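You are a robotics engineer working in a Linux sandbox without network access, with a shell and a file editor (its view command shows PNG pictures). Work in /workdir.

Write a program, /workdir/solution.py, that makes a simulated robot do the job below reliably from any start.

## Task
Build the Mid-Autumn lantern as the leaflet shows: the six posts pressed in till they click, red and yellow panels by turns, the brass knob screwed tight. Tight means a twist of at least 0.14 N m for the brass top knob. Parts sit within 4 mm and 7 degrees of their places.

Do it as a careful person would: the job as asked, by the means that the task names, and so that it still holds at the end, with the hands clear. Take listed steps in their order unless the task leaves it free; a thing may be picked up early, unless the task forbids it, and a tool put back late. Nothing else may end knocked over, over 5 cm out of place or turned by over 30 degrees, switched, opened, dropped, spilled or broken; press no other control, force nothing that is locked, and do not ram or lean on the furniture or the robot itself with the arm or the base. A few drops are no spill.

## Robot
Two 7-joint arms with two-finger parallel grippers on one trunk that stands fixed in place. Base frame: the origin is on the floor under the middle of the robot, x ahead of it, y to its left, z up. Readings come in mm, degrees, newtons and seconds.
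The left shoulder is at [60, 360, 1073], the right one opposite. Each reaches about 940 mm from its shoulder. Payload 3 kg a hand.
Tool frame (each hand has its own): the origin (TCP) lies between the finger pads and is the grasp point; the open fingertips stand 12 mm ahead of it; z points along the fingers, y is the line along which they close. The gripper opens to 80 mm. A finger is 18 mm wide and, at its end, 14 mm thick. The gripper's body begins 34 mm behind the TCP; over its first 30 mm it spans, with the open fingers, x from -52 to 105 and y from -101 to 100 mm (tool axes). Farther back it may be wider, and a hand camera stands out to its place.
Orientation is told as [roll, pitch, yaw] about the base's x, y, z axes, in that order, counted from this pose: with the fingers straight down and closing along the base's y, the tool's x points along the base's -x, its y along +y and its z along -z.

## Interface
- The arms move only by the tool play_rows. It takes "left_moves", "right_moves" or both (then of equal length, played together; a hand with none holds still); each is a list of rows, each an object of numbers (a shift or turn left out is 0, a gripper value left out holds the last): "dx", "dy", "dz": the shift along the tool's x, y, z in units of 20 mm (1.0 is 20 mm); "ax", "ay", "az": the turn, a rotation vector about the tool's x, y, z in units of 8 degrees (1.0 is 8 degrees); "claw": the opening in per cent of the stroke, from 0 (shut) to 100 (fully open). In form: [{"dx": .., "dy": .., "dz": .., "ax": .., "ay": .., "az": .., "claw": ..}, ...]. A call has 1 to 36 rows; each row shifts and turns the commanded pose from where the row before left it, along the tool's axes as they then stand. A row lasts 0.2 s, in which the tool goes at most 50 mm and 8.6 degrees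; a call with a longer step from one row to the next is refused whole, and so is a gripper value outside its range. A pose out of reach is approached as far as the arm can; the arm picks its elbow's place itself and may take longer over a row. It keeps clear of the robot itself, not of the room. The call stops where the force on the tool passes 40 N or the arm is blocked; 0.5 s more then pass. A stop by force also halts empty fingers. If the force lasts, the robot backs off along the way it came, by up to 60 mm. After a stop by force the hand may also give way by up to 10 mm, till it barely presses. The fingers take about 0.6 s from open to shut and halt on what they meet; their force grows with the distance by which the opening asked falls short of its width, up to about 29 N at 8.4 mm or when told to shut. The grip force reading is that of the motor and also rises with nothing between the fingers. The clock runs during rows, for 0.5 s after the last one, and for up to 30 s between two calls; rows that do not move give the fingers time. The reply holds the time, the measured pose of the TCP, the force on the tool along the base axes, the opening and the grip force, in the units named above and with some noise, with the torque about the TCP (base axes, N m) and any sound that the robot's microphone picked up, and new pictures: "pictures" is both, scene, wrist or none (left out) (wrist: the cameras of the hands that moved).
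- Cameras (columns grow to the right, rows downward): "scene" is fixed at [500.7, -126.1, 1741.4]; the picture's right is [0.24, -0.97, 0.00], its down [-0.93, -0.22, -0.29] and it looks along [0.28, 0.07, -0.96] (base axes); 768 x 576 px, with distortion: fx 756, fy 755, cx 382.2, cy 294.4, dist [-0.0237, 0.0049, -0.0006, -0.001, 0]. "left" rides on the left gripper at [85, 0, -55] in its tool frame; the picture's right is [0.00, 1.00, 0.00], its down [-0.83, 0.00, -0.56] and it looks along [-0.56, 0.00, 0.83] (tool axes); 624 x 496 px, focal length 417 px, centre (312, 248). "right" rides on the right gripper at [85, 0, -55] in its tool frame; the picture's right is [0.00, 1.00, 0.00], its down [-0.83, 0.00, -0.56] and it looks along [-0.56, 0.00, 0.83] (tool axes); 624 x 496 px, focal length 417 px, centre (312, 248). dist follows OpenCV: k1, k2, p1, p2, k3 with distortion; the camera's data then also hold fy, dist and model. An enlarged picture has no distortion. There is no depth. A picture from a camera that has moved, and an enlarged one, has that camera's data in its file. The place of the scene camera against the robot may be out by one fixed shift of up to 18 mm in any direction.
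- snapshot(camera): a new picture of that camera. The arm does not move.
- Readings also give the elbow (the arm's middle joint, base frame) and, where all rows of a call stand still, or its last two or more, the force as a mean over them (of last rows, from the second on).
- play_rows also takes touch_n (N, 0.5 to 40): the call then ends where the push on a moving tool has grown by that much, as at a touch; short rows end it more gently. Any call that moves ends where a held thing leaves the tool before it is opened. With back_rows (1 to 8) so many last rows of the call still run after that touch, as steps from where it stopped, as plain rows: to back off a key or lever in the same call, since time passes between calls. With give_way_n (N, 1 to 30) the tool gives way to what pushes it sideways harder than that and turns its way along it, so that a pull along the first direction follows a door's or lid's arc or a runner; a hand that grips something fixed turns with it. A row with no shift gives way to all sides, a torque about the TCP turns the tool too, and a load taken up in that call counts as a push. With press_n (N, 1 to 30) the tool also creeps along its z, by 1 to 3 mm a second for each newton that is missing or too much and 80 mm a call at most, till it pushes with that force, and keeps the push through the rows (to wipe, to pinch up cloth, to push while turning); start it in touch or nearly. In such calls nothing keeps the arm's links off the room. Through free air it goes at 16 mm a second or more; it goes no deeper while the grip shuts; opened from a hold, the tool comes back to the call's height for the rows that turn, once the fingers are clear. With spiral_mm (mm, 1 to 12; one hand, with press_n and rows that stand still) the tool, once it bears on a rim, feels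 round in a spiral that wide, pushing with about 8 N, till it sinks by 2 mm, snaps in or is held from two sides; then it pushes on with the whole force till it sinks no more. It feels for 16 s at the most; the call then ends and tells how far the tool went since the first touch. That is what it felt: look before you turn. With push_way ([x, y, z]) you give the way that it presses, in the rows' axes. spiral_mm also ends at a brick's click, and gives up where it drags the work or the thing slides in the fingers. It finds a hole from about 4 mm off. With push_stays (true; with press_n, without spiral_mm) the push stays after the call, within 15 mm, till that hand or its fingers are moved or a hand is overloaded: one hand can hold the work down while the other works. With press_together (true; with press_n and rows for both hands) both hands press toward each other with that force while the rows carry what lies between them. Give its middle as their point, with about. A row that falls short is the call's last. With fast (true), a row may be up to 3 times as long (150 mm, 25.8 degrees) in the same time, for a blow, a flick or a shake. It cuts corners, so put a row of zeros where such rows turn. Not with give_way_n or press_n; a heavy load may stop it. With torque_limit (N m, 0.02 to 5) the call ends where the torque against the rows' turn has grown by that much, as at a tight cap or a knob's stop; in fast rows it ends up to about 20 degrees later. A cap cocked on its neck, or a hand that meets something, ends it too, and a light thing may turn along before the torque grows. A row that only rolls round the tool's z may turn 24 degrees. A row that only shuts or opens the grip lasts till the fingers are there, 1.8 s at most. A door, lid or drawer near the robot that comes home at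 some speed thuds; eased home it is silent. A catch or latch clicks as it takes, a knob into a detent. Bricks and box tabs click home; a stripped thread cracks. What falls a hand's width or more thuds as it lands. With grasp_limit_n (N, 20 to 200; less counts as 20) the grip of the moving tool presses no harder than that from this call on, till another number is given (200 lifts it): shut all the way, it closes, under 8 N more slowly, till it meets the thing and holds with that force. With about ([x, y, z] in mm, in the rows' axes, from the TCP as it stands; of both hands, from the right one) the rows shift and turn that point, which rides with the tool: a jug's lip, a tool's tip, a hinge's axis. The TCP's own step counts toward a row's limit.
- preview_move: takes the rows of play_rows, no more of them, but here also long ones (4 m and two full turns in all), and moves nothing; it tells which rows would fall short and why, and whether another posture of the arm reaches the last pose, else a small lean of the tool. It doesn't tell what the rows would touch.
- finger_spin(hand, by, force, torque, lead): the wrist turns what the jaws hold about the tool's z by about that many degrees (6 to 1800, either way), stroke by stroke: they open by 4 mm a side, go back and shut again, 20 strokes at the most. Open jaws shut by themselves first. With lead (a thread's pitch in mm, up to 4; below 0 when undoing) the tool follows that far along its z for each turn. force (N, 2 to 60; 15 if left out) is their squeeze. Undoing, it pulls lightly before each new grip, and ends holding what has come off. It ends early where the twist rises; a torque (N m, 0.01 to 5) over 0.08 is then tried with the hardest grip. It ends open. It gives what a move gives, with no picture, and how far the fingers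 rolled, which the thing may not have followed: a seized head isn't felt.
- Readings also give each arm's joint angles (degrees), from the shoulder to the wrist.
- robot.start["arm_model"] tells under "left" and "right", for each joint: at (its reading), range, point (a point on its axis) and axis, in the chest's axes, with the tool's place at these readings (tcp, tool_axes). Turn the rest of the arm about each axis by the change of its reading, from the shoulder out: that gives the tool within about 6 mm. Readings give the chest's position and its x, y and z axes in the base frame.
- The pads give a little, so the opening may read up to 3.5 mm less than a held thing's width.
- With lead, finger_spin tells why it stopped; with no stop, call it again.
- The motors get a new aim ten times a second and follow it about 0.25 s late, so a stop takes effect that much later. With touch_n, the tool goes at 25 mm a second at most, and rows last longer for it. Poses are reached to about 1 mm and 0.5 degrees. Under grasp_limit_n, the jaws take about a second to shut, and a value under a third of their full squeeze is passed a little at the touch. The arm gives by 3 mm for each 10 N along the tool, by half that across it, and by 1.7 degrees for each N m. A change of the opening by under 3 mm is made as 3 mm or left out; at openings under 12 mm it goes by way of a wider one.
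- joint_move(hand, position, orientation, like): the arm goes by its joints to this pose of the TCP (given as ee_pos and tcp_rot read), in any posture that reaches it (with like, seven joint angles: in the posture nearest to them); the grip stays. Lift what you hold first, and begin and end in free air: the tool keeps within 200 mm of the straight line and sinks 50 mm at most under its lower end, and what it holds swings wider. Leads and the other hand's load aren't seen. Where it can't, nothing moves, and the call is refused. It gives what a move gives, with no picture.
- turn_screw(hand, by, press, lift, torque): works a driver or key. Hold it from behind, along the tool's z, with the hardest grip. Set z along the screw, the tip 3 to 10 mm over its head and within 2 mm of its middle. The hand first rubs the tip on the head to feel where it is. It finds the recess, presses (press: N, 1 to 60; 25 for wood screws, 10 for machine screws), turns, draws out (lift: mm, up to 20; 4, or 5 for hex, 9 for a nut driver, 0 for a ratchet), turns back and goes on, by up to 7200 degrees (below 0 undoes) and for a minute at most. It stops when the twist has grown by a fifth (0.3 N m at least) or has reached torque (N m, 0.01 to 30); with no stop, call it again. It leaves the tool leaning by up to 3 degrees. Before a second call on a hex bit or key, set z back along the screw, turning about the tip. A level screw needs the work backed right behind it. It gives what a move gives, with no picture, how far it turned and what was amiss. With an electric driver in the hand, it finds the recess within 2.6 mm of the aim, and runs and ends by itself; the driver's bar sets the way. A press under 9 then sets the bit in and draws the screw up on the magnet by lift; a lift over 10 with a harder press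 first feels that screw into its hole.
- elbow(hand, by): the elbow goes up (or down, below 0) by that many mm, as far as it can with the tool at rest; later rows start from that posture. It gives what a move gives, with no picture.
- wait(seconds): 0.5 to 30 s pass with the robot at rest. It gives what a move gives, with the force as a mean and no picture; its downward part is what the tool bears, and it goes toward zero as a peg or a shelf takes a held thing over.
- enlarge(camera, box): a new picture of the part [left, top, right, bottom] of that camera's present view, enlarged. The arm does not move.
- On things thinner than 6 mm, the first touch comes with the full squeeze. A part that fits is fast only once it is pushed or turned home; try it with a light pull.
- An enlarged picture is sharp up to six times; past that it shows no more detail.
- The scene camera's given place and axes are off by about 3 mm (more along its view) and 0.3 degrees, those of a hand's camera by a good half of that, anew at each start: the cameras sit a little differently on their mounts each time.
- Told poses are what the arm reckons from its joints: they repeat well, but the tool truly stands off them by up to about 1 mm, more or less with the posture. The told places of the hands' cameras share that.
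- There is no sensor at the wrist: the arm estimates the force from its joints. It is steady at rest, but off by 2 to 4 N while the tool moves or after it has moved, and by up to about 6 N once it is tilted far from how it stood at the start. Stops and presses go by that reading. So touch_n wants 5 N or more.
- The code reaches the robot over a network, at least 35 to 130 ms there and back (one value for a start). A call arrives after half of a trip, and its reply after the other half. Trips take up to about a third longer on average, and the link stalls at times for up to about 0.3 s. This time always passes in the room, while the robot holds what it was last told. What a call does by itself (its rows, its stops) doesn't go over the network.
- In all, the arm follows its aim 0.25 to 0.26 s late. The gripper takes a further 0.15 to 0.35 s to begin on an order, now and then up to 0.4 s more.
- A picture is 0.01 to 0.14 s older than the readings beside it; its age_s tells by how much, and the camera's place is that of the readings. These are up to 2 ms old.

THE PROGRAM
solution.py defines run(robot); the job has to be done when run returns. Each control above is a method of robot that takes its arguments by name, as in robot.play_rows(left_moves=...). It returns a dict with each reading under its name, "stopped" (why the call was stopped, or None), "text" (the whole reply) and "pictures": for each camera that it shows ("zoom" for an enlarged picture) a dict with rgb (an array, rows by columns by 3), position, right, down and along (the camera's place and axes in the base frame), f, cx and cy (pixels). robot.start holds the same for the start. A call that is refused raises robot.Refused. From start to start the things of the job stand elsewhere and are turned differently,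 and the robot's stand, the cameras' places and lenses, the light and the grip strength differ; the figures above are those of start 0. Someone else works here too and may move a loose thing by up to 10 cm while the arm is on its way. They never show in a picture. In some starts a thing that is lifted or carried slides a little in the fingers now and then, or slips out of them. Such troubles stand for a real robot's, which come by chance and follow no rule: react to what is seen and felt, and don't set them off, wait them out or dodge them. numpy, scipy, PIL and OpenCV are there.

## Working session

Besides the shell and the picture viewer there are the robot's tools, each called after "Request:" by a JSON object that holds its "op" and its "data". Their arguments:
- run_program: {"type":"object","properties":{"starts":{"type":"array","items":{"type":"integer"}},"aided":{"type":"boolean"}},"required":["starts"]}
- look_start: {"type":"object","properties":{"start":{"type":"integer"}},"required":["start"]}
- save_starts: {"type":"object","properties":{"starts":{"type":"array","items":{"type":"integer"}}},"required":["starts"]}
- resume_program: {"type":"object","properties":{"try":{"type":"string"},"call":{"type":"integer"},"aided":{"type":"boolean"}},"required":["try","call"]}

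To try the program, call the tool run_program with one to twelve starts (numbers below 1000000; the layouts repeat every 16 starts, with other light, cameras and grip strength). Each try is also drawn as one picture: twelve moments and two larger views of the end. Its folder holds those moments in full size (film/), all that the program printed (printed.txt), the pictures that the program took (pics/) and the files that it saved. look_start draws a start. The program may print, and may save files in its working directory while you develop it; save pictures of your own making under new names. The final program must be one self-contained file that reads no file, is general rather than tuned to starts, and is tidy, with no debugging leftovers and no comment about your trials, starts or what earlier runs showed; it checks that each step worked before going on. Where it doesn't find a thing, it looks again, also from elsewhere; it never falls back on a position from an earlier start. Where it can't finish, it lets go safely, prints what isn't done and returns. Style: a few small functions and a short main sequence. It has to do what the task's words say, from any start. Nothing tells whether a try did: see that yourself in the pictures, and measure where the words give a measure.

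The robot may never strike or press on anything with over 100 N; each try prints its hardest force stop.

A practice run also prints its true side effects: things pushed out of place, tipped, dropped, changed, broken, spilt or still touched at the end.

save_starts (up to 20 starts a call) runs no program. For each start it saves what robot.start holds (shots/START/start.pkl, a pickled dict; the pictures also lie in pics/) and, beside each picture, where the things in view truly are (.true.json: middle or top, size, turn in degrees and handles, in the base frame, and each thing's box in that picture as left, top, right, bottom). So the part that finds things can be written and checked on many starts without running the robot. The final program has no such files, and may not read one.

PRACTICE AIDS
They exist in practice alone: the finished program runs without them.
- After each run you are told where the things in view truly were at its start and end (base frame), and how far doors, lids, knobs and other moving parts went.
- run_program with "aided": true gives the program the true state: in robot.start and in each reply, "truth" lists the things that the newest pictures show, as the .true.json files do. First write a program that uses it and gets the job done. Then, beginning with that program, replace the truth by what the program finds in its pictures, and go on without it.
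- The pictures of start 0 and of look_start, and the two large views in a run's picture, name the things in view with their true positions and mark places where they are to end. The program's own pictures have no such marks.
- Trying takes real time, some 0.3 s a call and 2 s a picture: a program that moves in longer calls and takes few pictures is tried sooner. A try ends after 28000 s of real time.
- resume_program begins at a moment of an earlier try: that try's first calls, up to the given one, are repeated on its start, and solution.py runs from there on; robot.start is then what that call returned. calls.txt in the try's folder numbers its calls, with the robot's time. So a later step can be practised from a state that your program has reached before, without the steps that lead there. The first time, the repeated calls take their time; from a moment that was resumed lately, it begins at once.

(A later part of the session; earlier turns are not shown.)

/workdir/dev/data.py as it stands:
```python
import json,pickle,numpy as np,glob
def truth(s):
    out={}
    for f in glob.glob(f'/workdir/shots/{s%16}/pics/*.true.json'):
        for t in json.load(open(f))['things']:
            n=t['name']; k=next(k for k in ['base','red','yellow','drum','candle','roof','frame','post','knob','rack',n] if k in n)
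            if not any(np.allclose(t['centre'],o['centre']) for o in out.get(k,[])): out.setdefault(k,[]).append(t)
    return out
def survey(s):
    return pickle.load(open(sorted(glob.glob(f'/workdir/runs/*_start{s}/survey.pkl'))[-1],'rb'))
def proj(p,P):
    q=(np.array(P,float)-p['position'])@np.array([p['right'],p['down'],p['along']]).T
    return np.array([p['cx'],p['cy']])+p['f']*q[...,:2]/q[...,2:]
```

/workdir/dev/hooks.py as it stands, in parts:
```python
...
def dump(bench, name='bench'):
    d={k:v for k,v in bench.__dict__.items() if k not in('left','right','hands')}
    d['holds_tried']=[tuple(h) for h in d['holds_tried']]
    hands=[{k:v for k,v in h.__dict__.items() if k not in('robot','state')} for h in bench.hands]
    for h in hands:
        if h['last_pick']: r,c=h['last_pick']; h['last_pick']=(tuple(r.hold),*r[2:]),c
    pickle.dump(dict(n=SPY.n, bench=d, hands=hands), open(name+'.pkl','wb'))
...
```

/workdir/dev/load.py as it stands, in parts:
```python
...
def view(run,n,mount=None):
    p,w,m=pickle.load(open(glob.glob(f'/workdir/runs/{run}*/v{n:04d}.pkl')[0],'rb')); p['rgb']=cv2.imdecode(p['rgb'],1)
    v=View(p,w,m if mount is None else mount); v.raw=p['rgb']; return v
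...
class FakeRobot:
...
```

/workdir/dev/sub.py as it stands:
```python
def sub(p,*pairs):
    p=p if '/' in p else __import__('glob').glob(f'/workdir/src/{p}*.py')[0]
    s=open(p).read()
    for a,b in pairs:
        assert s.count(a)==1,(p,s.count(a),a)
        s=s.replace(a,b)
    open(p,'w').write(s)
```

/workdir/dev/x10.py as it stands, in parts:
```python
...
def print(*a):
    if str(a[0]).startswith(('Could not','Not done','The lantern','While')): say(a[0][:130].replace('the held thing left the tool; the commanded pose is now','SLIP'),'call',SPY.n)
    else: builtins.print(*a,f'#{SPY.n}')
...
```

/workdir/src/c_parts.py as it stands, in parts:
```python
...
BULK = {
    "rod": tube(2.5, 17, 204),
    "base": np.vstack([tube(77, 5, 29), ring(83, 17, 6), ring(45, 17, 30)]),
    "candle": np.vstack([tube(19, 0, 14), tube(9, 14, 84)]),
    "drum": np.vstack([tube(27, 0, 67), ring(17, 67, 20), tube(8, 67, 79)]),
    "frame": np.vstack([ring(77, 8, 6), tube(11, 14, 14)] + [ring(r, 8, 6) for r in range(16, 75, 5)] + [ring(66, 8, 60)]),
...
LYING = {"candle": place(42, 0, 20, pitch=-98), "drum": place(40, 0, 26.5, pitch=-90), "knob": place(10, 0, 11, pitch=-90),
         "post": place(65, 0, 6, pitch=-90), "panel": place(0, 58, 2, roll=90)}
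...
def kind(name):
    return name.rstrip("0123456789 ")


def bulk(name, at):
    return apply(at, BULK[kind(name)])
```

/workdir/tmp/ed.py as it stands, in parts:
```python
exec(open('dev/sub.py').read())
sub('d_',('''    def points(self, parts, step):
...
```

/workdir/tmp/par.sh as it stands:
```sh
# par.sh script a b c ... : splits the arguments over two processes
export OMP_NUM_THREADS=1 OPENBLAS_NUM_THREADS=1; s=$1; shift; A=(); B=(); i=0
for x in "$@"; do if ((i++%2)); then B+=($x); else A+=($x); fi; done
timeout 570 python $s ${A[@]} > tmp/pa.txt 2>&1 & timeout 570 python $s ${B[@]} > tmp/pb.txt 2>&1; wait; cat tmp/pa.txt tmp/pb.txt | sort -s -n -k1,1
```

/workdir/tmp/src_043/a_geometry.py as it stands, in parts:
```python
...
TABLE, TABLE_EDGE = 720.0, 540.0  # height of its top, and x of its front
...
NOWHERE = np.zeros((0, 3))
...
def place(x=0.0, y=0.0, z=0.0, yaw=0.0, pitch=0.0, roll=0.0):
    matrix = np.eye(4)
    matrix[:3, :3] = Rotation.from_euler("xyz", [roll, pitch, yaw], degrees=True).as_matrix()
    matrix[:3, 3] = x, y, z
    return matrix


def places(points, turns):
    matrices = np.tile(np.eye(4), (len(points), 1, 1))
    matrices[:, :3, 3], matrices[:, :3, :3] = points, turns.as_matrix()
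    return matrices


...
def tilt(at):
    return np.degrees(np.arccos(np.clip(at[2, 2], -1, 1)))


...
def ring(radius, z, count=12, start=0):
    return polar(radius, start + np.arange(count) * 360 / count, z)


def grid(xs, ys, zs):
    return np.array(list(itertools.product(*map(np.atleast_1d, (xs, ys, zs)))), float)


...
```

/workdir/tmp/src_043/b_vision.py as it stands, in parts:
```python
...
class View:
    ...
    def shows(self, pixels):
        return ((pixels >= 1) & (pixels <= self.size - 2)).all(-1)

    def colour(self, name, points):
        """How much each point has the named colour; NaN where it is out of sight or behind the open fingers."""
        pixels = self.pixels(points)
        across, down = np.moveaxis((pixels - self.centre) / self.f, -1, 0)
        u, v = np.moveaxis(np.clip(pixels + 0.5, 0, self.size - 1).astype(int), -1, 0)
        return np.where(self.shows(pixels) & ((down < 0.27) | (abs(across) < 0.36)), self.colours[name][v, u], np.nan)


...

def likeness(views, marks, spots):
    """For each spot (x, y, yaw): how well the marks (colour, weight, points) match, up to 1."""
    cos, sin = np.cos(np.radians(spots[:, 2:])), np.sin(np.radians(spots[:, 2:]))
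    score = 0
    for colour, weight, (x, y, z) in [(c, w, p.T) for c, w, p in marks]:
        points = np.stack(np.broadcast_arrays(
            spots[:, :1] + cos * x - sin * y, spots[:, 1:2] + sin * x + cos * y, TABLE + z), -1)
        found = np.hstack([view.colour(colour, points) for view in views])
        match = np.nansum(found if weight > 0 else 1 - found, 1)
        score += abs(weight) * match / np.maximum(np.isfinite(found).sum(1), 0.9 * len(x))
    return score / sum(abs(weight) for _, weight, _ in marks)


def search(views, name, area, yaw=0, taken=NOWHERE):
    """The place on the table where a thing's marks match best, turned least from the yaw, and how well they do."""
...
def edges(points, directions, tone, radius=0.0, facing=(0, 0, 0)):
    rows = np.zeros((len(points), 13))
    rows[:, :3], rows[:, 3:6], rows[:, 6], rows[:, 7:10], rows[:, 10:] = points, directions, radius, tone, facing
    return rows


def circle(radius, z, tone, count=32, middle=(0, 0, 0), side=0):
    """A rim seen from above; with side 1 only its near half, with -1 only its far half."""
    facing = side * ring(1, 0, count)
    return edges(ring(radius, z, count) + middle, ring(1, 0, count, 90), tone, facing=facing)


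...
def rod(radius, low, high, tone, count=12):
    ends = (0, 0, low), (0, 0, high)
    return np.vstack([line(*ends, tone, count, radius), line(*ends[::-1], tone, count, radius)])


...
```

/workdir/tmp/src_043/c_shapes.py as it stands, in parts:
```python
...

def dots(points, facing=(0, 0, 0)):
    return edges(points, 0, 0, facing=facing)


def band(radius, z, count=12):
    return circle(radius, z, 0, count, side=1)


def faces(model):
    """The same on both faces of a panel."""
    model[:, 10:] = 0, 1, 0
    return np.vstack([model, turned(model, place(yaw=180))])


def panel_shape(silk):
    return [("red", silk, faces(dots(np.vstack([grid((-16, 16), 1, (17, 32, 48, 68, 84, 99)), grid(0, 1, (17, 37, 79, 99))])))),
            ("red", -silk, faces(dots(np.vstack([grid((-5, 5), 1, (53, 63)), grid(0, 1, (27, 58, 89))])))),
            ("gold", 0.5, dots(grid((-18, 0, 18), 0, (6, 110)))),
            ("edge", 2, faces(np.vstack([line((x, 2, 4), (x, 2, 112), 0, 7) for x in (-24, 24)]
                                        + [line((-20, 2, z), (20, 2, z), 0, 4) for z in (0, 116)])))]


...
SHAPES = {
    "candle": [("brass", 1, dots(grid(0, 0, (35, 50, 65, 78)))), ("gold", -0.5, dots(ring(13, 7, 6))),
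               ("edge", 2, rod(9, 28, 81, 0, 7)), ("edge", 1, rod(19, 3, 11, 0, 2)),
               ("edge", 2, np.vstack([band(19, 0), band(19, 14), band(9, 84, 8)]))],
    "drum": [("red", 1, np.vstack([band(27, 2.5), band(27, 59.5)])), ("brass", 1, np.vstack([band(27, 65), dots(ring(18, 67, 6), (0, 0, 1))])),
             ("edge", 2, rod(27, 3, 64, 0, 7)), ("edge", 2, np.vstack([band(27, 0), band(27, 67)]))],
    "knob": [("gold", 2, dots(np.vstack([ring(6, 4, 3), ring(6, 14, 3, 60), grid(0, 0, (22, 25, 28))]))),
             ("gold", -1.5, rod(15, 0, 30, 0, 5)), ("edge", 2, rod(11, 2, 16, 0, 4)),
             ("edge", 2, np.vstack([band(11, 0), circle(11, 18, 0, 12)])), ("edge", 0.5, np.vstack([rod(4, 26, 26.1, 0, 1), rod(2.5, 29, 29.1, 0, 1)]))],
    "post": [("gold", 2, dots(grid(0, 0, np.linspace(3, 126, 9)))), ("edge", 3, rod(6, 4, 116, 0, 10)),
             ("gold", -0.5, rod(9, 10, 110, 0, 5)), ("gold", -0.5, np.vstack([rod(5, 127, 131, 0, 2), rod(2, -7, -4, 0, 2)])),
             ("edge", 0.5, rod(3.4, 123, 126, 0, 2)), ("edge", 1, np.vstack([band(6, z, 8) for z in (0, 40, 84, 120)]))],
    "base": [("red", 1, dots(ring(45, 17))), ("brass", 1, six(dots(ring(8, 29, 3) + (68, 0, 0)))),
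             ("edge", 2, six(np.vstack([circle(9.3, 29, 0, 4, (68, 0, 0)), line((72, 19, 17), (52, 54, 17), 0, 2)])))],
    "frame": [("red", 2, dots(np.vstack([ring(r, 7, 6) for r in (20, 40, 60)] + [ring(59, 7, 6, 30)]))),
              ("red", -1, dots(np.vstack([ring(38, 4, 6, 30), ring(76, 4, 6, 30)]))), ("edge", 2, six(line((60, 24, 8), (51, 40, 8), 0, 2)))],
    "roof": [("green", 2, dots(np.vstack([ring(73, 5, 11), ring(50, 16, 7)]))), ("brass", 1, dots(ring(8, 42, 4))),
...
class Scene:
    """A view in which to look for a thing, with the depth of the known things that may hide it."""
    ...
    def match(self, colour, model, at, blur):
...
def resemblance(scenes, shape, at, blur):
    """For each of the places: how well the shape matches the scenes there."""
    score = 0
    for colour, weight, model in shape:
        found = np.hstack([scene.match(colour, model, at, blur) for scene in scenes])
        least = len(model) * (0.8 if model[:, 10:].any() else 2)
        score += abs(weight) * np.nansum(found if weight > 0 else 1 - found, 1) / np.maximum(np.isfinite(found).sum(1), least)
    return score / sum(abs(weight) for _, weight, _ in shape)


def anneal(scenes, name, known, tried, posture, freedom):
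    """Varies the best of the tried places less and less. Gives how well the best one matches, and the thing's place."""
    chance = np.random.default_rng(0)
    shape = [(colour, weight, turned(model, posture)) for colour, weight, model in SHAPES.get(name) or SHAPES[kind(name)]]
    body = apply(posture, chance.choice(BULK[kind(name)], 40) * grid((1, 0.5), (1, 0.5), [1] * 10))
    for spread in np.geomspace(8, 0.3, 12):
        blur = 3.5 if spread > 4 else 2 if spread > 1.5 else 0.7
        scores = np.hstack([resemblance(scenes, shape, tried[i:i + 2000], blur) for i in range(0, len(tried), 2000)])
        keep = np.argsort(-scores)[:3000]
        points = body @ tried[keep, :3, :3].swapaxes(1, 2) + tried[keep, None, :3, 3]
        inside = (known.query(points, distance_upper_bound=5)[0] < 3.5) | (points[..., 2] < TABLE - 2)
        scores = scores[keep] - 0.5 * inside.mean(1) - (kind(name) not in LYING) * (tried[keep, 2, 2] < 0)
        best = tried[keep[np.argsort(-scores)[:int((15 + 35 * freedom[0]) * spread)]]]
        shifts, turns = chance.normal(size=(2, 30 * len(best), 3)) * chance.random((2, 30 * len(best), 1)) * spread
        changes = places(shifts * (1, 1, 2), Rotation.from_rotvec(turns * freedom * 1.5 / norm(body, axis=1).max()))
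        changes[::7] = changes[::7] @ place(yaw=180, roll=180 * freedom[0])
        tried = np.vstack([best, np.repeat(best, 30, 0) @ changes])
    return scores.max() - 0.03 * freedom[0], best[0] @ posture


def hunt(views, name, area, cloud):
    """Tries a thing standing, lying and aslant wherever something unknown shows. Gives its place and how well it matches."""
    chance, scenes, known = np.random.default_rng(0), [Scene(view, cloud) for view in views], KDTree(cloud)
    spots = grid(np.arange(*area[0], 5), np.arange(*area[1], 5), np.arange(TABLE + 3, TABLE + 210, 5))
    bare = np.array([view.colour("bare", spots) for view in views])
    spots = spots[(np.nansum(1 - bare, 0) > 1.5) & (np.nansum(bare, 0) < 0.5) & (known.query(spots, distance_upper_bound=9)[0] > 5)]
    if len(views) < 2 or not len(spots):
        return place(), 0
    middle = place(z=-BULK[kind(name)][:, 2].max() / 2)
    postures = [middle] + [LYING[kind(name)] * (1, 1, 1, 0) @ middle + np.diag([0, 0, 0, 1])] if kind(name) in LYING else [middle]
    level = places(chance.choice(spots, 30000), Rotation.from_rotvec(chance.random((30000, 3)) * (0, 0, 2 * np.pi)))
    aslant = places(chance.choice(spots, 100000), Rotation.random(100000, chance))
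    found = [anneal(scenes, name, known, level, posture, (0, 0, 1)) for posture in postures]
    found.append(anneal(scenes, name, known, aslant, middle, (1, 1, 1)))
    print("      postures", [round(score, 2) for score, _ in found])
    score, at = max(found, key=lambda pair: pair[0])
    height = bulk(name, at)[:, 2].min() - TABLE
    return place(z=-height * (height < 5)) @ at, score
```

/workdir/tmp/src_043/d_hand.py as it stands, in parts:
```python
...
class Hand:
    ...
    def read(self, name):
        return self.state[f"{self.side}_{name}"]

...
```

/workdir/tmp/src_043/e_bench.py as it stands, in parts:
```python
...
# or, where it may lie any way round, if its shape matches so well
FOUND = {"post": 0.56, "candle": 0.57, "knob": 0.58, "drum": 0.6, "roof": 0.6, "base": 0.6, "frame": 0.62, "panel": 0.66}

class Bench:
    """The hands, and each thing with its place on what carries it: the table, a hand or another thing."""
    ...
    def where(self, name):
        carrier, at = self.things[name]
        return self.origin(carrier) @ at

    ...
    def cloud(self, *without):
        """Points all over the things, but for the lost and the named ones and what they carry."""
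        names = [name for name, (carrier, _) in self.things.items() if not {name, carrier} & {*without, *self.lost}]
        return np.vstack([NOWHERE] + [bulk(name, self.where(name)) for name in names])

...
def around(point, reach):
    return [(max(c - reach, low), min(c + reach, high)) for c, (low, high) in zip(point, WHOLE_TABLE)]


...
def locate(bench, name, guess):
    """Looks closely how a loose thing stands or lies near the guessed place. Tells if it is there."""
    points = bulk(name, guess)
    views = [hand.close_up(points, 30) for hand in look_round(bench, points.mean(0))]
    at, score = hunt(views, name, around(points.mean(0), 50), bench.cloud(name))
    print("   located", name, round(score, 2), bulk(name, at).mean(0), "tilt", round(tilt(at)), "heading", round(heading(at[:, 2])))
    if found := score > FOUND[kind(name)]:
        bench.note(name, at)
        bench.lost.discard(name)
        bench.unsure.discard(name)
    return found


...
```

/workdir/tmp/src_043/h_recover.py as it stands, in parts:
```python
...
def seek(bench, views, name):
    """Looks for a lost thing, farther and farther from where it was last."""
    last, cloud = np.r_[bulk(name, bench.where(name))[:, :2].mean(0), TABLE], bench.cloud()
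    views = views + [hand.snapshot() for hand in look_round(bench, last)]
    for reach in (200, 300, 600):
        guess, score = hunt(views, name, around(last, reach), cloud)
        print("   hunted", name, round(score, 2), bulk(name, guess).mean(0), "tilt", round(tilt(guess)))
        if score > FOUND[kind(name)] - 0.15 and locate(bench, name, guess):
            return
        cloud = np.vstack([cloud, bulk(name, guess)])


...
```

```bash
cd /workdir && cp -r src tmp/src_ctx9 && python - <<'E'
exec(open('dev/sub.py').read())
sub('c_shapes',
('''def hunt(views, name, area, cloud):
    """Tries a thing standing, lying and aslant wherever something unknown shows. Gives its place and how well it matches."""
    chance, scenes, known = np.random.default_rng(0), [Scene(view, cloud) for view in views], KDTree(cloud)
    spots = grid(np.arange(*area[0], 5), np.arange(*area[1], 5), np.arange(TABLE + 3, TABLE + 210, 5))
    bare = np.array([view.colour("bare", spots) for view in views])
    spots = spots[(np.nansum(1 - bare, 0) > 1.5) & (np.nansum(bare, 0) < 0.5) & (known.query(spots, distance_upper_bound=9)[0] > 5)]
    if len(views) < 2 or not len(spots):
        return place(), 0
    middle = place(z=-BULK[kind(name)][:, 2].max() / 2)
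    postures = [middle] + [LYING[kind(name)] * (1, 1, 1, 0) @ middle + np.diag([0, 0, 0, 1])] if kind(name) in LYING else [middle]
    level = places(chance.choice(spots, 30000), Rotation.from_rotvec(chance.random((30000, 3)) * (0, 0, 2 * np.pi)))
    aslant = places(chance.choice(spots, 100000), Rotation.random(100000, chance))
''','''def unexplained(views, area, known):
    """The points over the area at which all views show something other than the table and the known things."""
    spots = grid(np.arange(*area[0], 5), np.arange(*area[1], 5), np.arange(TABLE + 3, TABLE + 210, 5))
    bare = np.array([view.colour("bare", spots) for view in views])
    apart = known.query(spots, distance_upper_bound=9)[0] > 5
    return spots[(np.nansum(1 - bare, 0) > 1.5) & (np.nansum(bare, 0) < 0.5) & apart]


def hunt(views, name, guess, reach, cloud):
    """Tries a thing standing, lying and aslant within reach of a guess. Gives its place and how well it matches."""
    chance, scenes, known = np.random.default_rng(0), [Scene(view, cloud) for view in views], KDTree(cloud)
    spots = unexplained(views, around(bulk(name, guess).mean(0), reach), known) if len(views) > 1 else NOWHERE
    if not len(spots):
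        return guess, 0
    middle = place(z=-BULK[kind(name)][:, 2].max() / 2)
    postures = [middle]
    if kind(name) in LYING:
        postures.append(place(*-LYING[kind(name)][:3, 3]) @ LYING[kind(name)] @ middle)
    level = places(chance.choice(spots, 30000), Rotation.from_rotvec(chance.random((30000, 3)) * (0, 0, 2 * np.pi)))
    aslant = places(chance.choice(spots, 100000), Rotation.random(100000, chance))
    aslant[0] = guess @ inv(middle)
'''))
sub('e_',('hunt(views, name, around(points.mean(0), 50), bench.cloud(name))','hunt(views, name, guess, 50, bench.cloud(name))'))
sub('h_',('hunt(views, name, around(last, reach), cloud)','hunt(views, name, bench.where(name), reach, cloud)'))
E
grep -n -E "hunted|located|Could" runs/046*77*/full.txt | head -20; ls runs/046*77*/ | grep -E '^s[tr]?[0-9]+' | tr '\n' ' '; ls runs/046*77*/v0[23]*.pkl | sed 's/.*v0//;s/.pkl//' | tr '\n' ' '; grep -n "hunt" dev/dry.py dev/dryfall.py; awk 'length>120{print FILENAME":"FNR": "length}' src/*.py | wc -l
```

```text
8:   hunted post 1 0.59 [ 760.68 -306.78  797.98] tilt 25 #215
10:   located post 1 0.58 [ 760.18 -305.8   800.03] tilt 25 heading 112 #231
23:Could not press in post 3: the post is not where it should be. call 261
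30:   hunted post 2 0.59 [ 769.73 -278.89  800.06] tilt 9 #295
32:   located post 2 0.49 [ 717.93 -267.87  895.34] tilt 165 heading 54 #311
34:   hunted post 2 0.51 [ 664.96 -532.56  747.24] tilt 113 #311
36:   located post 2 0.42 [ 670.2  -557.02  725.41] tilt 90 heading 90 #327
38:   hunted post 2 0.51 [882.07  41.36 781.71] tilt 134 #327
40:   located post 2 0.54 [927.7   39.92 807.48] tilt 18 heading 146 #345
41:Could not press in post 3: the post cannot be found. call 345
48:   hunted post 2 0.6 [ 769.08 -278.65  798.81] tilt 8 #381
50:   located post 2 0.5 [ 718.33 -266.86  890.81] tilt 162 heading 61 #397
52:   hunted post 2 0.51 [ 665.16 -534.45  746.34] tilt 112 #397
54:   located post 2 0.43 [ 669.98 -524.4   725.41] tilt 90 heading -90 #413
56:   hunted post 2 0.52 [648.69  34.84 864.21] tilt 162 #413
58:   located post 2 0.42 [679.98  17.06 946.93] tilt 0 heading 0 #433
59:Could not press in post 3: the post cannot be found. call 433
66:   hunted post 2 0.6 [ 769.69 -279.2   799.05] tilt 9 #466
68:   located post 2 0.57 [ 768.92 -278.97  792.99] tilt 8 heading 85 #482
s7.pkl s8.pkl sr231.pkl sr345.pkl sr433.pkl sr482.pkl st185.pkl st261.pkl st345.pkl st433.pkl 203 207 211 215 219 223 227 231 242 243 256 257 261 266 271 275 278 283 287 291 295 299 303 307 311 315 319 323 327 333 337 341 345 351 355 360 363 368 373 377 381 385 389 393 397 25
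```

```bash
cd /workdir && cat > tmp/h2.py <<'E'
exec(open('dev/load.py').read())
import io,contextlib,re
# collects all the 'located post' events of the recent runs, with their views
cases=[]
for f in sorted(glob.glob('runs/04[2-8]*/full.txt')):
    run=f.split('/')[1]; V=sorted(int(x[-8:-4]) for x in glob.glob(f'runs/{run}/v*.pkl')); guess=None
    for l in open(f):
        m=re.match(r'\s+(hunted|located) (post \d) ([\d.]+) \[(.*)\] tilt (\d+).*#(\d+)',l)
        if not m: continue
        if m[1]=='hunted': guess=np.array(m[4].split(),float); hs=float(m[3]); continue
        n=int(m[6]); ns=[v for v in V if v<=n][-4:]
        ds=sorted((int(re.search(r's[tr](\d+)',os.path.basename(x))[1]),x) for x in glob.glob(f'runs/{run}/s[tr][0-9]*.pkl')) if (os:=__import__('os')) else 0
        d=[x for k,x in ds if k<=n]
        if d and guess is not None: cases.append((run,m[2],ns,d[-1],guess,np.array(m[4].split(),float),hs,float(m[3]))); print(len(cases)-1,run,m[2],ns,guess,hs,m[4],m[3],m[5])
pickle.dump(cases,open('tmp/pcases.pkl','wb'))
E
python tmp/h2.py
```

```text
0 042_start1 post 1 [279, 284, 288, 292] [ 820.45 -261.4   740.46] 0.65  820.66 -261.24  740.59 0.63 90
1 042_start1 post 3 [458, 463, 468, 472] [ 745.98 -255.87  725.41] 0.66  745.79 -255.72  725.41 0.7 90
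2 042_start1 post 4 [566, 570, 574, 578] [774.82 -77.05 725.41] 0.66 775.15 -77.33 725.41 0.69 90
3 042_start1 post 4 [622, 626, 630, 634] [775.56 -77.43 725.41] 0.66 775.46 -77.36 725.41 0.7 90
4 042_start1 post 4 [678, 682, 686, 690] [775.15 -77.41 725.41] 0.66 775.38 -77.31 725.41 0.7 90
5 042_start1 post 4 [759, 763, 767, 771] [775.15 -77.41 725.41] 0.66 775.26 -76.53 725.41 0.69 90
6 042_start1 post 4 [994, 999, 1005, 1011] [775.15 -77.41 725.41] 0.66 775.01 -77.21 725.41 0.69 90
7 042_start1 post 4 [1087, 1092, 1098, 1103] [775.15 -77.41 725.41] 0.66 774.57 -76.8  725.41 0.69 90
8 042_start1 post 4 [1176, 1180, 1184, 1188] [775.15 -77.41 725.41] 0.66 775.46 -78.25 725.41 0.69 90
9 042_start1 post 4 [1237, 1241, 1245, 1249] [775.75 -78.19 725.41] 0.66 775.68 -78.37 725.41 0.69 90
10 042_start11 post 0 [306, 310, 314, 318] [ 814.06 -457.82  792.99] 0.6  814.28 -457.8   799.14 0.6 0
11 042_start11 post 4 [475, 479, 483, 487] [ 729.43 -279.69  746.97] 0.53  761.31 -258.62  903.89 0.51 169
12 042_start11 post 4 [493, 497, 501, 505] [642.25 -55.66 878.66] 0.49  605.27 -105.26  829.08 0.47 23
13 042_start11 post 4 [509, 513, 520, 524] [564.84 -61.62 836.68] 0.51 610.64 -66.13 908.66 0.45 0
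14 042_start11 post 4 [564, 568, 572, 576] [ 645.93 -288.52  726.42] 0.56  643.42 -288.51  725.41 0.46 90
15 042_start11 post 4 [584, 588, 592, 596] [655.59 -72.81 832.06] 0.52 670.04 -39.28 923.47 0.46 176
16 042_start11 post 4 [602, 607, 612, 617] [ 671.56 -604.29  725.41] 0.51  672.03 -608.99  725.41 0.44 90
17 042_start11 post 4 [656, 660, 664, 668] [ 646.11 -289.69  725.41] 0.55  637.32 -308.01  741.53 0.47 90
18 042_start11 post 4 [674, 679, 683, 687] [646.13 -67.58 875.96] 0.52  620.69 -116.62  838.45 0.45 158
19 042_start11 post 4 [693, 698, 703, 708] [ 784.56 -418.57  725.41] 0.49  779.44 -378.74  725.41 0.46 90
20 042_start11 post 4 [748, 753, 758, 763] [ 729.93 -279.89  747.81] 0.53  729.79 -279.37  747.82 0.53 96
21 042_start11 post 4 [768, 773, 778, 783] [ 784.41 -417.46  725.41] 0.49  784.79 -416.84  725.41 0.47 90
22 042_start11 post 4 [788, 792, 796, 800] [ 645.44 -288.4   725.41] 0.53  698.76 -309.64  832.   0.47 169
23 042_start11 post 4 [865, 869, 873, 877] [ 646.38 -289.06  725.41] 0.57  699.94 -310.5   803.39 0.45 170
24 042_start11 post 4 [885, 889, 893, 897] [639.68 -75.42 858.6 ] 0.56 671.2  -41.72 930.33 0.42 178
25 042_start11 post 4 [903, 907, 911, 915] [ 671.77 -604.14  725.41] 0.5  672.17 -602.83  725.41 0.44 90
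26 042_start11 post 4 [950, 954, 958, 962] [ 647.08 -289.94  725.41] 0.56  676.2  -336.09  800.99 0.45 0
27 042_start11 post 4 [968, 972, 976, 980] [645.35 -67.08 878.61] 0.52  617.71 -121.38  828.13 0.5 22
28 042_start11 post 4 [986, 990, 994, 998] [ 672.27 -601.51  725.41] 0.49  671.97 -606.08  725.41 0.43 90
29 042_start2 post 2 [517, 521, 525, 529] [ 863.02 -319.6   739.85] 0.59  862.6  -319.67  740.87 0.66 90
30 042_start2 post 2 [587, 591, 595, 599] [ 863.02 -319.6   739.85] 0.59  864.7  -317.29  740.03 0.66 90
31 042_start2 post 2 [658, 664, 669, 673] [ 863.02 -319.6   739.85] 0.59  864.6  -317.06  740.1  0.66 90
32 042_start2 post 3 [769, 773, 777, 781] [ 861.94 -291.    799.8 ] 0.55  821.51 -247.95  803.03 0.47 152
33 042_start2 post 3 [786, 790, 794, 798] [ 612.25 -258.47  725.41] 0.52  613.13 -255.03  725.41 0.53 90
34 042_start2 post 3 [803, 807, 811, 815] [ 840.09 -257.47  725.41] 0.53  862.34 -286.97  831.2  0.53 173
35 042_start2 post 3 [849, 853, 857, 861] [ 861.86 -291.64  798.75] 0.55  821.06 -248.32  805.27 0.45 151
36 042_start2 post 3 [865, 869, 873, 877] [ 840.22 -258.12  725.41] 0.53  862.1  -287.07  831.85 0.53 173
37 042_start2 post 3 [882, 886, 890, 894] [ 625.89 -223.32  725.41] 0.53  612.86 -255.75  725.41 0.53 90
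38 042_start2 post 3 [929, 933, 937, 941] [ 861.96 -291.43  798.28] 0.53  821.79 -248.1   803.45 0.45 151
39 042_start2 post 3 [946, 950, 954, 958] [ 617.12 -246.99  725.41] 0.54  612.17 -257.93  725.41 0.53 90
40 042_start2 post 3 [963, 967, 971, 975] [ 836.26 -300.32  725.41] 0.51  861.05 -291.7   797.48 0.57 9
41 042_start2 post 3 [994, 998, 1002, 1006] [ 836.26 -300.32  725.41] 0.51  712.24 -387.6   725.41 0.66 90
42 042_start2 post 3 [1091, 1095, 1099, 1103] [ 808.26 -267.67  774.74] 0.58  854.72 -229.68  836.42 0.55 27
43 042_start4 post 2 [575, 579, 583, 587] [ 635.35 -173.63  725.41] 0.62  632.72 -172.45  725.41 0.52 90
44 042_start4 post 2 [595, 599, 603, 607] [ 860.33 -294.18  739.57] 0.59  860.84 -294.14  739.16 0.62 90
45 042_start4 post 3 [695, 699, 703, 707] [ 706.57 -173.77  737.33] 0.66  705.13 -172.68  734.22 0.66 82
46 042_start4 post 3 [776, 780, 784, 788] [ 706.57 -173.77  737.33] 0.66  706.78 -172.54  733.45 0.68 83
47 042_start4 post 3 [857, 862, 866, 870] [ 706.57 -173.77  737.33] 0.66  707.82 -172.94  736.36 0.66 80
48 042_start4 post 3 [970, 974, 978, 982] [ 706.57 -173.77  737.33] 0.66  709.36 -172.05  735.65 0.66 81
49 042_start4 post 3 [1051, 1055, 1059, 1063] [ 706.57 -173.77  737.33] 0.66  707.41 -172.26  734.4  0.66 82
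50 042_start4 post 3 [1132, 1136, 1140, 1144] [ 706.57 -173.77  737.33] 0.66  706.5  -170.99  735.2  0.67 82
51 042_start4 post 3 [1244, 1248, 1252, 1256] [ 706.57 -173.77  737.33] 0.66  707.37 -170.13  735.14 0.67 82
52 042_start4 post 3 [1325, 1329, 1333, 1337] [ 706.57 -173.77  737.33] 0.66  709.54 -169.35  736.17 0.65 80
53 042_start4 post 3 [1406, 1410, 1414, 1418] [ 706.57 -173.77  737.33] 0.66  709.19 -168.6   735.81 0.64 81
54 042_start5 post 0 [270, 274, 278, 282] [ 602.37 -230.41  725.41] 0.64  602.41 -213.38  725.41 0.49 90
55 042_start5 post 0 [288, 292, 296, 300] [ 572.86 -133.82  915.79] 0.51  599.12 -168.35  765.73 0.5 50
56 042_start5 post 0 [306, 311, 316, 321] [ 818.88 -265.63  740.36] 0.63  819.15 -266.31  740.12 0.63 90
57 042_start5 post 0 [367, 372, 377, 382] [ 819.38 -265.76  740.95] 0.61  819.12 -266.14  740.23 0.64 90
58 042_start5 post 0 [444, 449, 454, 459] [ 819.38 -265.76  740.95] 0.61  818.23 -267.16  738.47 0.65 90
59 042_start5 post 0 [659, 665, 670, 675] [ 819.38 -265.76  740.95] 0.61  818.29 -266.97  738.58 0.67 90
60 042_start5 post 0 [740, 745, 750, 755] [ 819.38 -265.76  740.95] 0.61  818.04 -266.72  740.33 0.67 90
61 042_start5 post 0 [821, 827, 832, 837] [ 819.38 -265.76  740.95] 0.61  816.92 -267.24  740.24 0.68 90
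62 042_start5 post 0 [931, 936, 941, 946] [ 819.38 -265.76  740.95] 0.61  818.09 -266.79  740.31 0.67 90
63 042_start5 post 0 [1008, 1013, 1018, 1023] [ 819.38 -265.76  740.95] 0.61  816.65 -266.89  740.34 0.67 90
64 042_start5 post 0 [1087, 1092, 1097, 1102] [ 819.38 -265.76  740.95] 0.61  817.56 -266.53  739.02 0.66 90
65 042_start5 post 0 [1178, 1182, 1186, 1190] [701.73  83.96 738.75] 0.65 701.47  84.33 740.8  0.65 106
66 042_start5 post 0 [1289, 1293, 1297, 1301] [701.73  83.96 738.75] 0.65 701.13  84.03 741.44 0.66 106
67 042_start5 post 0 [1373, 1377, 1381, 1385] [701.73  83.96 738.75] 0.65 701.11  82.03 741.49 0.65 106
68 042_start5 post 0 [1480, 1484, 1488, 1492] [701.73  83.96 738.75] 0.65 699.74  81.38 740.91 0.66 106
69 042_start5 post 0 [1563, 1567, 1572, 1576] [701.73  83.96 738.75] 0.65 700.46  81.77 740.83 0.65 106
70 042_start5 post 0 [1638, 1642, 1646, 1650] [701.73  83.96 738.75] 0.65 700.3   81.63 740.34 0.65 105
71 042_start5 post 0 [1742, 1746, 1750, 1754] [701.73  83.96 738.75] 0.65 700.33  81.96 740.94 0.64 106
72 042_start5 post 0 [1824, 1828, 1832, 1836] [701.73  83.96 738.75] 0.65 700.13  83.13 739.58 0.64 105
73 042_start5 post 0 [1898, 1902, 1906, 1910] [701.73  83.96 738.75] 0.65 700.1   82.18 740.48 0.65 106
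74 042_start5 post 0 [1980, 1987, 1991, 1995] [663.62 146.02 734.05] 0.7 663.63 145.93 734.06 0.73 90
75 042_start8 post 1 [352, 356, 360, 364] [ 784.33 -355.53  792.67] 0.62  784.34 -355.44  792.8  0.6 0
76 042_start8 post 2 [438, 443, 447, 451] [ 783.62 -338.86  792.85] 0.65  784.12 -338.93  793.06 0.58 0
77 042_start8 post 4 [556, 560, 564, 568] [ 628.92 -228.17  734.21] 0.68  629.97 -228.02  731.91 0.71 96
78 042_start8 post 4 [590, 594, 598, 602] [ 628.92 -228.17  734.21] 0.68 782.44  -0.24 725.41 0.68 90
79 046_start77 post 1 [219, 223, 227, 231] [ 760.68 -306.78  797.98] 0.59  760.18 -305.8   800.03 0.58 25
80 046_start77 post 2 [299, 303, 307, 311] [ 769.73 -278.89  800.06] 0.59  717.93 -267.87  895.34 0.49 165
81 046_start77 post 2 [315, 319, 323, 327] [ 664.96 -532.56  747.24] 0.51  670.2  -557.02  725.41 0.42 90
82 046_start77 post 2 [333, 337, 341, 345] [882.07  41.36 781.71] 0.51 927.7   39.92 807.48 0.54 18
83 046_start77 post 2 [385, 389, 393, 397] [ 769.08 -278.65  798.81] 0.6  718.33 -266.86  890.81 0.5 162
84 046_start77 post 2 [401, 405, 409, 413] [ 665.16 -534.45  746.34] 0.51  669.98 -524.4   725.41 0.43 90
85 046_start77 post 2 [421, 425, 429, 433] [648.69  34.84 864.21] 0.52 679.98  17.06 946.93 0.42 0
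86 046_start77 post 2 [470, 474, 478, 482] [ 769.69 -279.2   799.05] 0.6  768.92 -278.97  792.99 0.57 8
87 047_start5 post 0 [426, 430, 434, 438] [ 819.   -266.29  740.06] 0.62  819.17 -265.93  740.36 0.67 90
88 047_start5 post 0 [481, 485, 489, 493] [ 818.91 -266.09  740.16] 0.63  819.   -265.95  740.33 0.68 90
89 047_start5 post 0 [537, 542, 546, 550] [ 818.99 -265.49  740.81] 0.61  818.98 -266.08  740.17 0.68 90
90 047_start5 post 0 [595, 599, 603, 607] [ 818.79 -266.04  740.16] 0.63  819.   -265.93  740.47 0.69 90
```

```bash
cd /workdir && cat > tmp/h3.py <<'E'
exec(open('dev/load.py').read())
import io,contextlib
C=pickle.load(open('tmp/pcases.pkl','rb'))
for i in [int(a) for a in sys.argv[1:]]:
    run,name,ns,dump,guess,found,hs,ls=C[i]; vs=[view(run,n) for n in ns]; b=Bench(FakeRobot()); d=pickle.load(open(dump,'rb'))['bench']; b.things=d['things']; b.lost=set(d['lost'])|{name}
    cloud=b.cloud(name)
    with contextlib.redirect_stdout(io.StringIO()): at,s=hunt(vs,name,place(*guess)@place(z=-66),50,cloud)
    sc=[Scene(v,cloud) for v in vs]
    terms=[resemblance(sc,[t],at[None],0.7)[0] for t in SHAPES['post']]
    print(i,run[:11],round(s,2),np.array(terms),bulk(name,at).mean(0).round(),round(tilt(at)),flush=True)
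    pickle.dump((at,s,cloud),open(f'tmp/pc{i}.pkl','wb'))
E
time bash tmp/par.sh tmp/h3.py 0 1 2 10 20 29 40 41 44 45 56 65 74 75 76 77 78 79 86 87 11 12 14 21 27 32 33 34 42 43 54 55 80 82 83
```

```text
0 042_start1 0.63 [0.98 0.55 0.71 0.6  0.53 0.17] [ 821. -261.  741.] 90
1 042_start1 0.7 [0.8  0.59 0.93 1.   0.44 0.38] [ 746. -256.  725.] 90
2 042_start1 0.69 [0.78 0.55 1.   1.   0.38 0.38] [775. -77. 725.] 90
10 042_start11 0.6 [0.99 0.48 0.62 0.67 0.27 0.32] [ 814. -458.  799.] 0
11 042_start11 0.53 [ 0.8   0.61  0.55  0.53  0.57 -0.09] [ 730. -280.  748.] 95
12 042_start11 0.46 [0.86 0.42 0.51 0.47 0.18 0.19] [ 609. -104.  838.] 23
14 042_start11 0.45 [0.78 0.36 0.66 0.85 0.35 0.08] [ 706. -271.  768.] 117
20 042_start11 0.53 [ 0.78  0.61  0.57  0.57  0.58 -0.08] [ 730. -279.  748.] 97
21 042_start11 0.39 [ 0.54  0.35  0.79  0.98  0.34 -0.26] [ 771. -351.  745.] 90
27 042_start11 0.45 [0.89 0.4  0.39 0.5  0.17 0.2 ] [ 613. -106.  843.] 22
29 042_start2 0.66 [0.88 0.61 0.67 1.   0.56 0.24] [ 863. -320.  741.] 90
32 042_start2 0.47 [ 0.91  0.32  0.81  0.82  0.42 -0.03] [ 821. -248.  804.] 152
33 042_start2 0.45 [0.95 0.37 0.52 0.   0.32 0.2 ] [ 632. -298.  825.] 163
34 042_start2 0.53 [0.91 0.47 0.74 0.24 0.26 0.35] [ 862. -287.  832.] 173
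40 042_start2 0.48 [0.91 0.41 0.48 0.19 0.2  0.32] [ 862. -287.  834.] 174
41 042_start2 0.27 [ 0.4   0.13  0.84  0.69  0.5  -0.15] [ 808. -352.  771.] 139
42 042_start2 0.55 [0.94 0.42 0.79 0.72 0.63 0.16] [ 855. -230.  837.] 27
43 042_start4 0.46 [1.   0.29 0.57 0.2  0.31 0.  ] [ 627. -192.  742.] 90
44 042_start4 0.63 [0.79 0.63 0.67 1.   0.58 0.34] [ 861. -294.  739.] 91
45 042_start4 0.66 [0.92 0.66 0.84 0.76 0.18 0.15] [ 705. -173.  736.] 81
54 042_start5 0.45 [ 0.83  0.38  0.56  0.56  0.57 -0.25] [ 599. -235.  745.] 90
55 042_start5 0.53 [0.83 0.5  0.6  0.55 0.53 0.21] [ 598. -186.  858.] 167
56 042_start5 0.63 [0.82 0.58 0.73 0.99 0.54 0.2 ] [ 819. -266.  740.] 90
65 042_start5 0.65 [0.74 0.64 1.   1.   0.43 0.45] [701.  84. 741.] 106
74 042_start5 0.72 [0.78 0.74 1.   1.   0.59 0.35] [664. 146. 734.] 90
75 042_start8 0.6 [1.   0.54 0.35 0.47 0.24 0.38] [ 784. -356.  799.] 0
76 042_start8 0.56 [1.   0.49 0.53 0.41 0.36 0.26] [ 785. -338.  793.] 2
77 042_start8 0.71 [0.98 0.65 0.87 0.82 0.47 0.35] [ 630. -228.  735.] 100
78 042_start8 0 [0. 0. 0. 0. 0. 0.] [ 629. -228.  732.] 0
79 046_start77 0.58 [0.98 0.52 0.46 0.42 0.31 0.45] [ 760. -306.  800.] 25
80 046_start77 0.55 [0.97 0.53 0.56 0.25 0.73 0.05] [ 718. -265.  895.] 157
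82 046_start77 0.53 [ 0.95  0.39  1.    0.9  -0.01  0.18] [928.  40. 808.] 17
83 046_start77 0.5 [0.98 0.38 0.56 0.58 0.51 0.03] [ 718. -267.  891.] 162
86 046_start77 0.54 [0.95 0.53 0.64 0.3  0.47 0.11] [ 718. -266.  890.] 158
87 047_start5 0.67 [0.9  0.59 0.74 1.   0.56 0.33] [ 819. -266.  740.] 90
real	5m10.831s
user	10m12.978s
sys	0m0.718s
```

```bash
cd /workdir && python - <<'E'
exec(open('dev/sub.py').read())
sub('c_shapes',
('''        scores = scores[keep] - 0.5 * inside.mean(1) - (kind(name) not in LYING) * (tried[keep, 2, 2] < 0)
''','''        aloft, inverted = np.maximum(tried[keep, 2, 3] - TABLE - 80, 0) / 1200, tried[keep, 2, 2] < 0
        scores = scores[keep] - 0.5 * inside.mean(1) - (aloft if kind(name) in LYING else inverted)
'''),
('''    return [("red", silk, faces(dots(np.vstack([grid((-16, 16), 1, (17, 32, 48, 68, 84, 99)), grid(0, 1, (17, 37, 79, 99))])))),
            ("red", -silk, faces(dots(np.vstack([grid((-5, 5), 1, (53, 63)), grid(0, 1, (27, 58, 89))])))),
''','''    return [("red", silk, faces(dots(grid((-16, 16), 1, (17, 32, 48, 68, 84, 99)), grid(0, 1, (17, 37, 79, 99))))),
            ("red", -silk, faces(dots(grid((-5, 5), 1, (53, 63)), grid(0, 1, (27, 58, 89))))),
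'''),
('''def dots(points, facing=(0, 0, 0)):
    return edges(points, 0, 0, facing=facing)
''','''def dots(*points, facing=(0, 0, 0)):
    return edges(np.vstack(points), 0, 0, facing=facing)
'''),
('''    "drum": [("red", 1, np.vstack([band(27, 2.5), band(27, 59.5)])), ("brass", 1, np.vstack([band(27, 65), dots(ring(18, 67, 6), (0, 0, 1))])),
''','''    "drum": [("red", 1, np.vstack([band(27, 2.5), band(27, 59.5)])),
             ("brass", 1, np.vstack([band(27, 65), dots(ring(18, 67, 6), facing=(0, 0, 1))])),
'''),
('dots(np.vstack([ring(6, 4, 3), ring(6, 14, 3, 60), grid(0, 0, (22, 25, 28))]))','dots(ring(6, 4, 3), ring(6, 14, 3, 60), grid(0, 0, (22, 25, 28)))'),
(''' circle(11, 18, 0, 12)])), ("edge", 0.5,''',''' circle(11, 18, 0, 12)])),
             ("edge", 0.5,'''),
('''("gold", -0.5, rod(9, 10, 110, 0, 5)), ("gold"''','''("gold", -0.5, rod(9, 10, 110, 0, 5)),
             ("gold"'''),
('dots(np.vstack([ring(r, 7, 6) for r in (20, 40, 60)] + [ring(59, 7, 6, 30)]))','dots(ring(20, 7, 6), ring(40, 7, 6), ring(60, 7, 6), ring(59, 7, 6, 30))'),
('''dots(np.vstack([ring(38, 4, 6, 30), ring(76, 4, 6, 30)]))), ("edge"''','''dots(ring(38, 4, 6, 30), ring(76, 4, 6, 30))),
              ("edge"'''),
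('''        score += abs(weight) * np.nansum(found if weight > 0 else 1 - found, 1) / np.maximum(np.isfinite(found).sum(1), least)
''','''        score += weighed(found, weight, least)
'''),
)
sub('b_',('''def likeness(views, marks, spots):''','''def weighed(found, weight, least):
    """The weighted mean of each row of findings; NaN is a point not seen, and seeing too few counts against it."""
    return abs(weight) * np.nansum(found if weight > 0 else 1 - found, 1) / np.maximum(np.isfinite(found).sum(1), least)


def likeness(views, marks, spots):'''),
('''        found = np.hstack([view.colour(colour, points) for view in views])
        match = np.nansum(found if weight > 0 else 1 - found, 1)
        score += abs(weight) * match / np.maximum(np.isfinite(found).sum(1), 0.9 * len(x))
''','''        score += weighed(np.hstack([view.colour(colour, points) for view in views]), weight, 0.9 * len(x))
'''))
sub('e_',('"post": 0.56','"post": 0.55'))
E
awk 'length>120{print FILENAME":"FNR": "$0}' src/*.py
```

```text
src/c_parts.py:75:     "held panel": np.vstack([line((-23.5, -2, 2), (-23.5, -2, 112), LIGHT, 16), line((-23.5, 2, 112), (-23.5, 2, 2), LIGHT, 16),
src/c_parts.py:99:     "frame": np.vstack([ring(77, 8, 6), tube(11, 14, 14)] + [ring(r, 8, 6) for r in range(16, 75, 5)] + [ring(66, 8, 60)]),
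src/c_parts.py:109: LYING = {"candle": place(42, 0, 20, pitch=-98), "drum": place(40, 0, 26.5, pitch=-90), "knob": place(10, 0, 11, pitch=-90),
src/c_shapes.py:42:              ("edge", 0.5, rod(3.4, 123, 126, 0, 2)), ("edge", 1, np.vstack([band(6, z, 8) for z in (0, 40, 84, 120)]))],
src/c_shapes.py:99:     shape = [(colour, weight, turned(model, posture)) for colour, weight, model in SHAPES.get(name) or SHAPES[kind(name)]]
src/d_hand.py:162:         if not swing and min(map(self.ease, np.linspace(start, end, 9))) >= min(self.ease(start), self.ease(end), 10) - 1:
src/d_hand.py:168:         return np.r_[pose[:2] + unit(out) * min(0, 700 - norm(out)), pose[2], np.clip(pose[3], middle - 135, middle + 135), 0, 0]
src/e_bench.py:13: FOUND = {"post": 0.55, "candle": 0.57, "knob": 0.58, "drum": 0.6, "roof": 0.6, "base": 0.6, "frame": 0.62, "panel": 0.66}
src/e_bench.py:144:     back, right, left = cloud[:, 0].max() + 12, min(cloud[:, 1].min() - 30, middle - 430), max(cloud[:, 1].max() + 30, middle + 450)
src/e_bench.py:147:                              grid(np.arange(TABLE_EDGE + 190, back, 12), (right, left), np.arange(TABLE, TABLE + 90, 12))])
src/e_bench.py:162:     for turn, pitch, distance, aside in ((10, 0, 380, 125), (10, 0, 380, -125), (-160, 30, 360, 125), (-160, 30, 360, -125)):
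src/e_bench.py:187:         tours.append((min(*map(hand.ease, poses), 60) - abs(pitch - 34) - too_far / 4 + 30 * hand.mount.any(), hand, poses))
src/e_bench.py:202:     print("   located", name, round(score, 2), bulk(name, at).mean(0), "tilt", round(tilt(at)), "heading", round(heading(at[:, 2])))
src/f_carry.py:34:     "drum": side_holds((62,), (0, 20, -20), (5,), 53) + side_holds((52,), (-30,), (5,), 53) + side_holds((79,), (0, 20), (8,), 15),
src/f_carry.py:44:     "post": [hold for hold in SIDE_HOLDS["post"] if hold.z <= min(70, 2.2 * abs(hold.pitch) - (115 if hold.pitch < 0 else 165))],
src/f_room.py:113:     route.hand.move(start, *(start + np.r_[spot - line[0], 0, 0, 0] for spot in (line[11], site)), raised(route.end, 15), pace=20)
src/h_recover.py:37:         still = likeness(views, MARKS[name][1], grid(*[range(-6, 7, 2)] * 3) + (*last[:2, 3], heading(last[:, 0]))).max()
src/z_main.py:6:     """The job in the leaflet's order. Each stage holds steps that may come in any order, with function and arguments."""
src/z_main.py:40:     """Does the steps of a stage, striking them off; one that fails is tried again after the next. Tells if all are done."""
```

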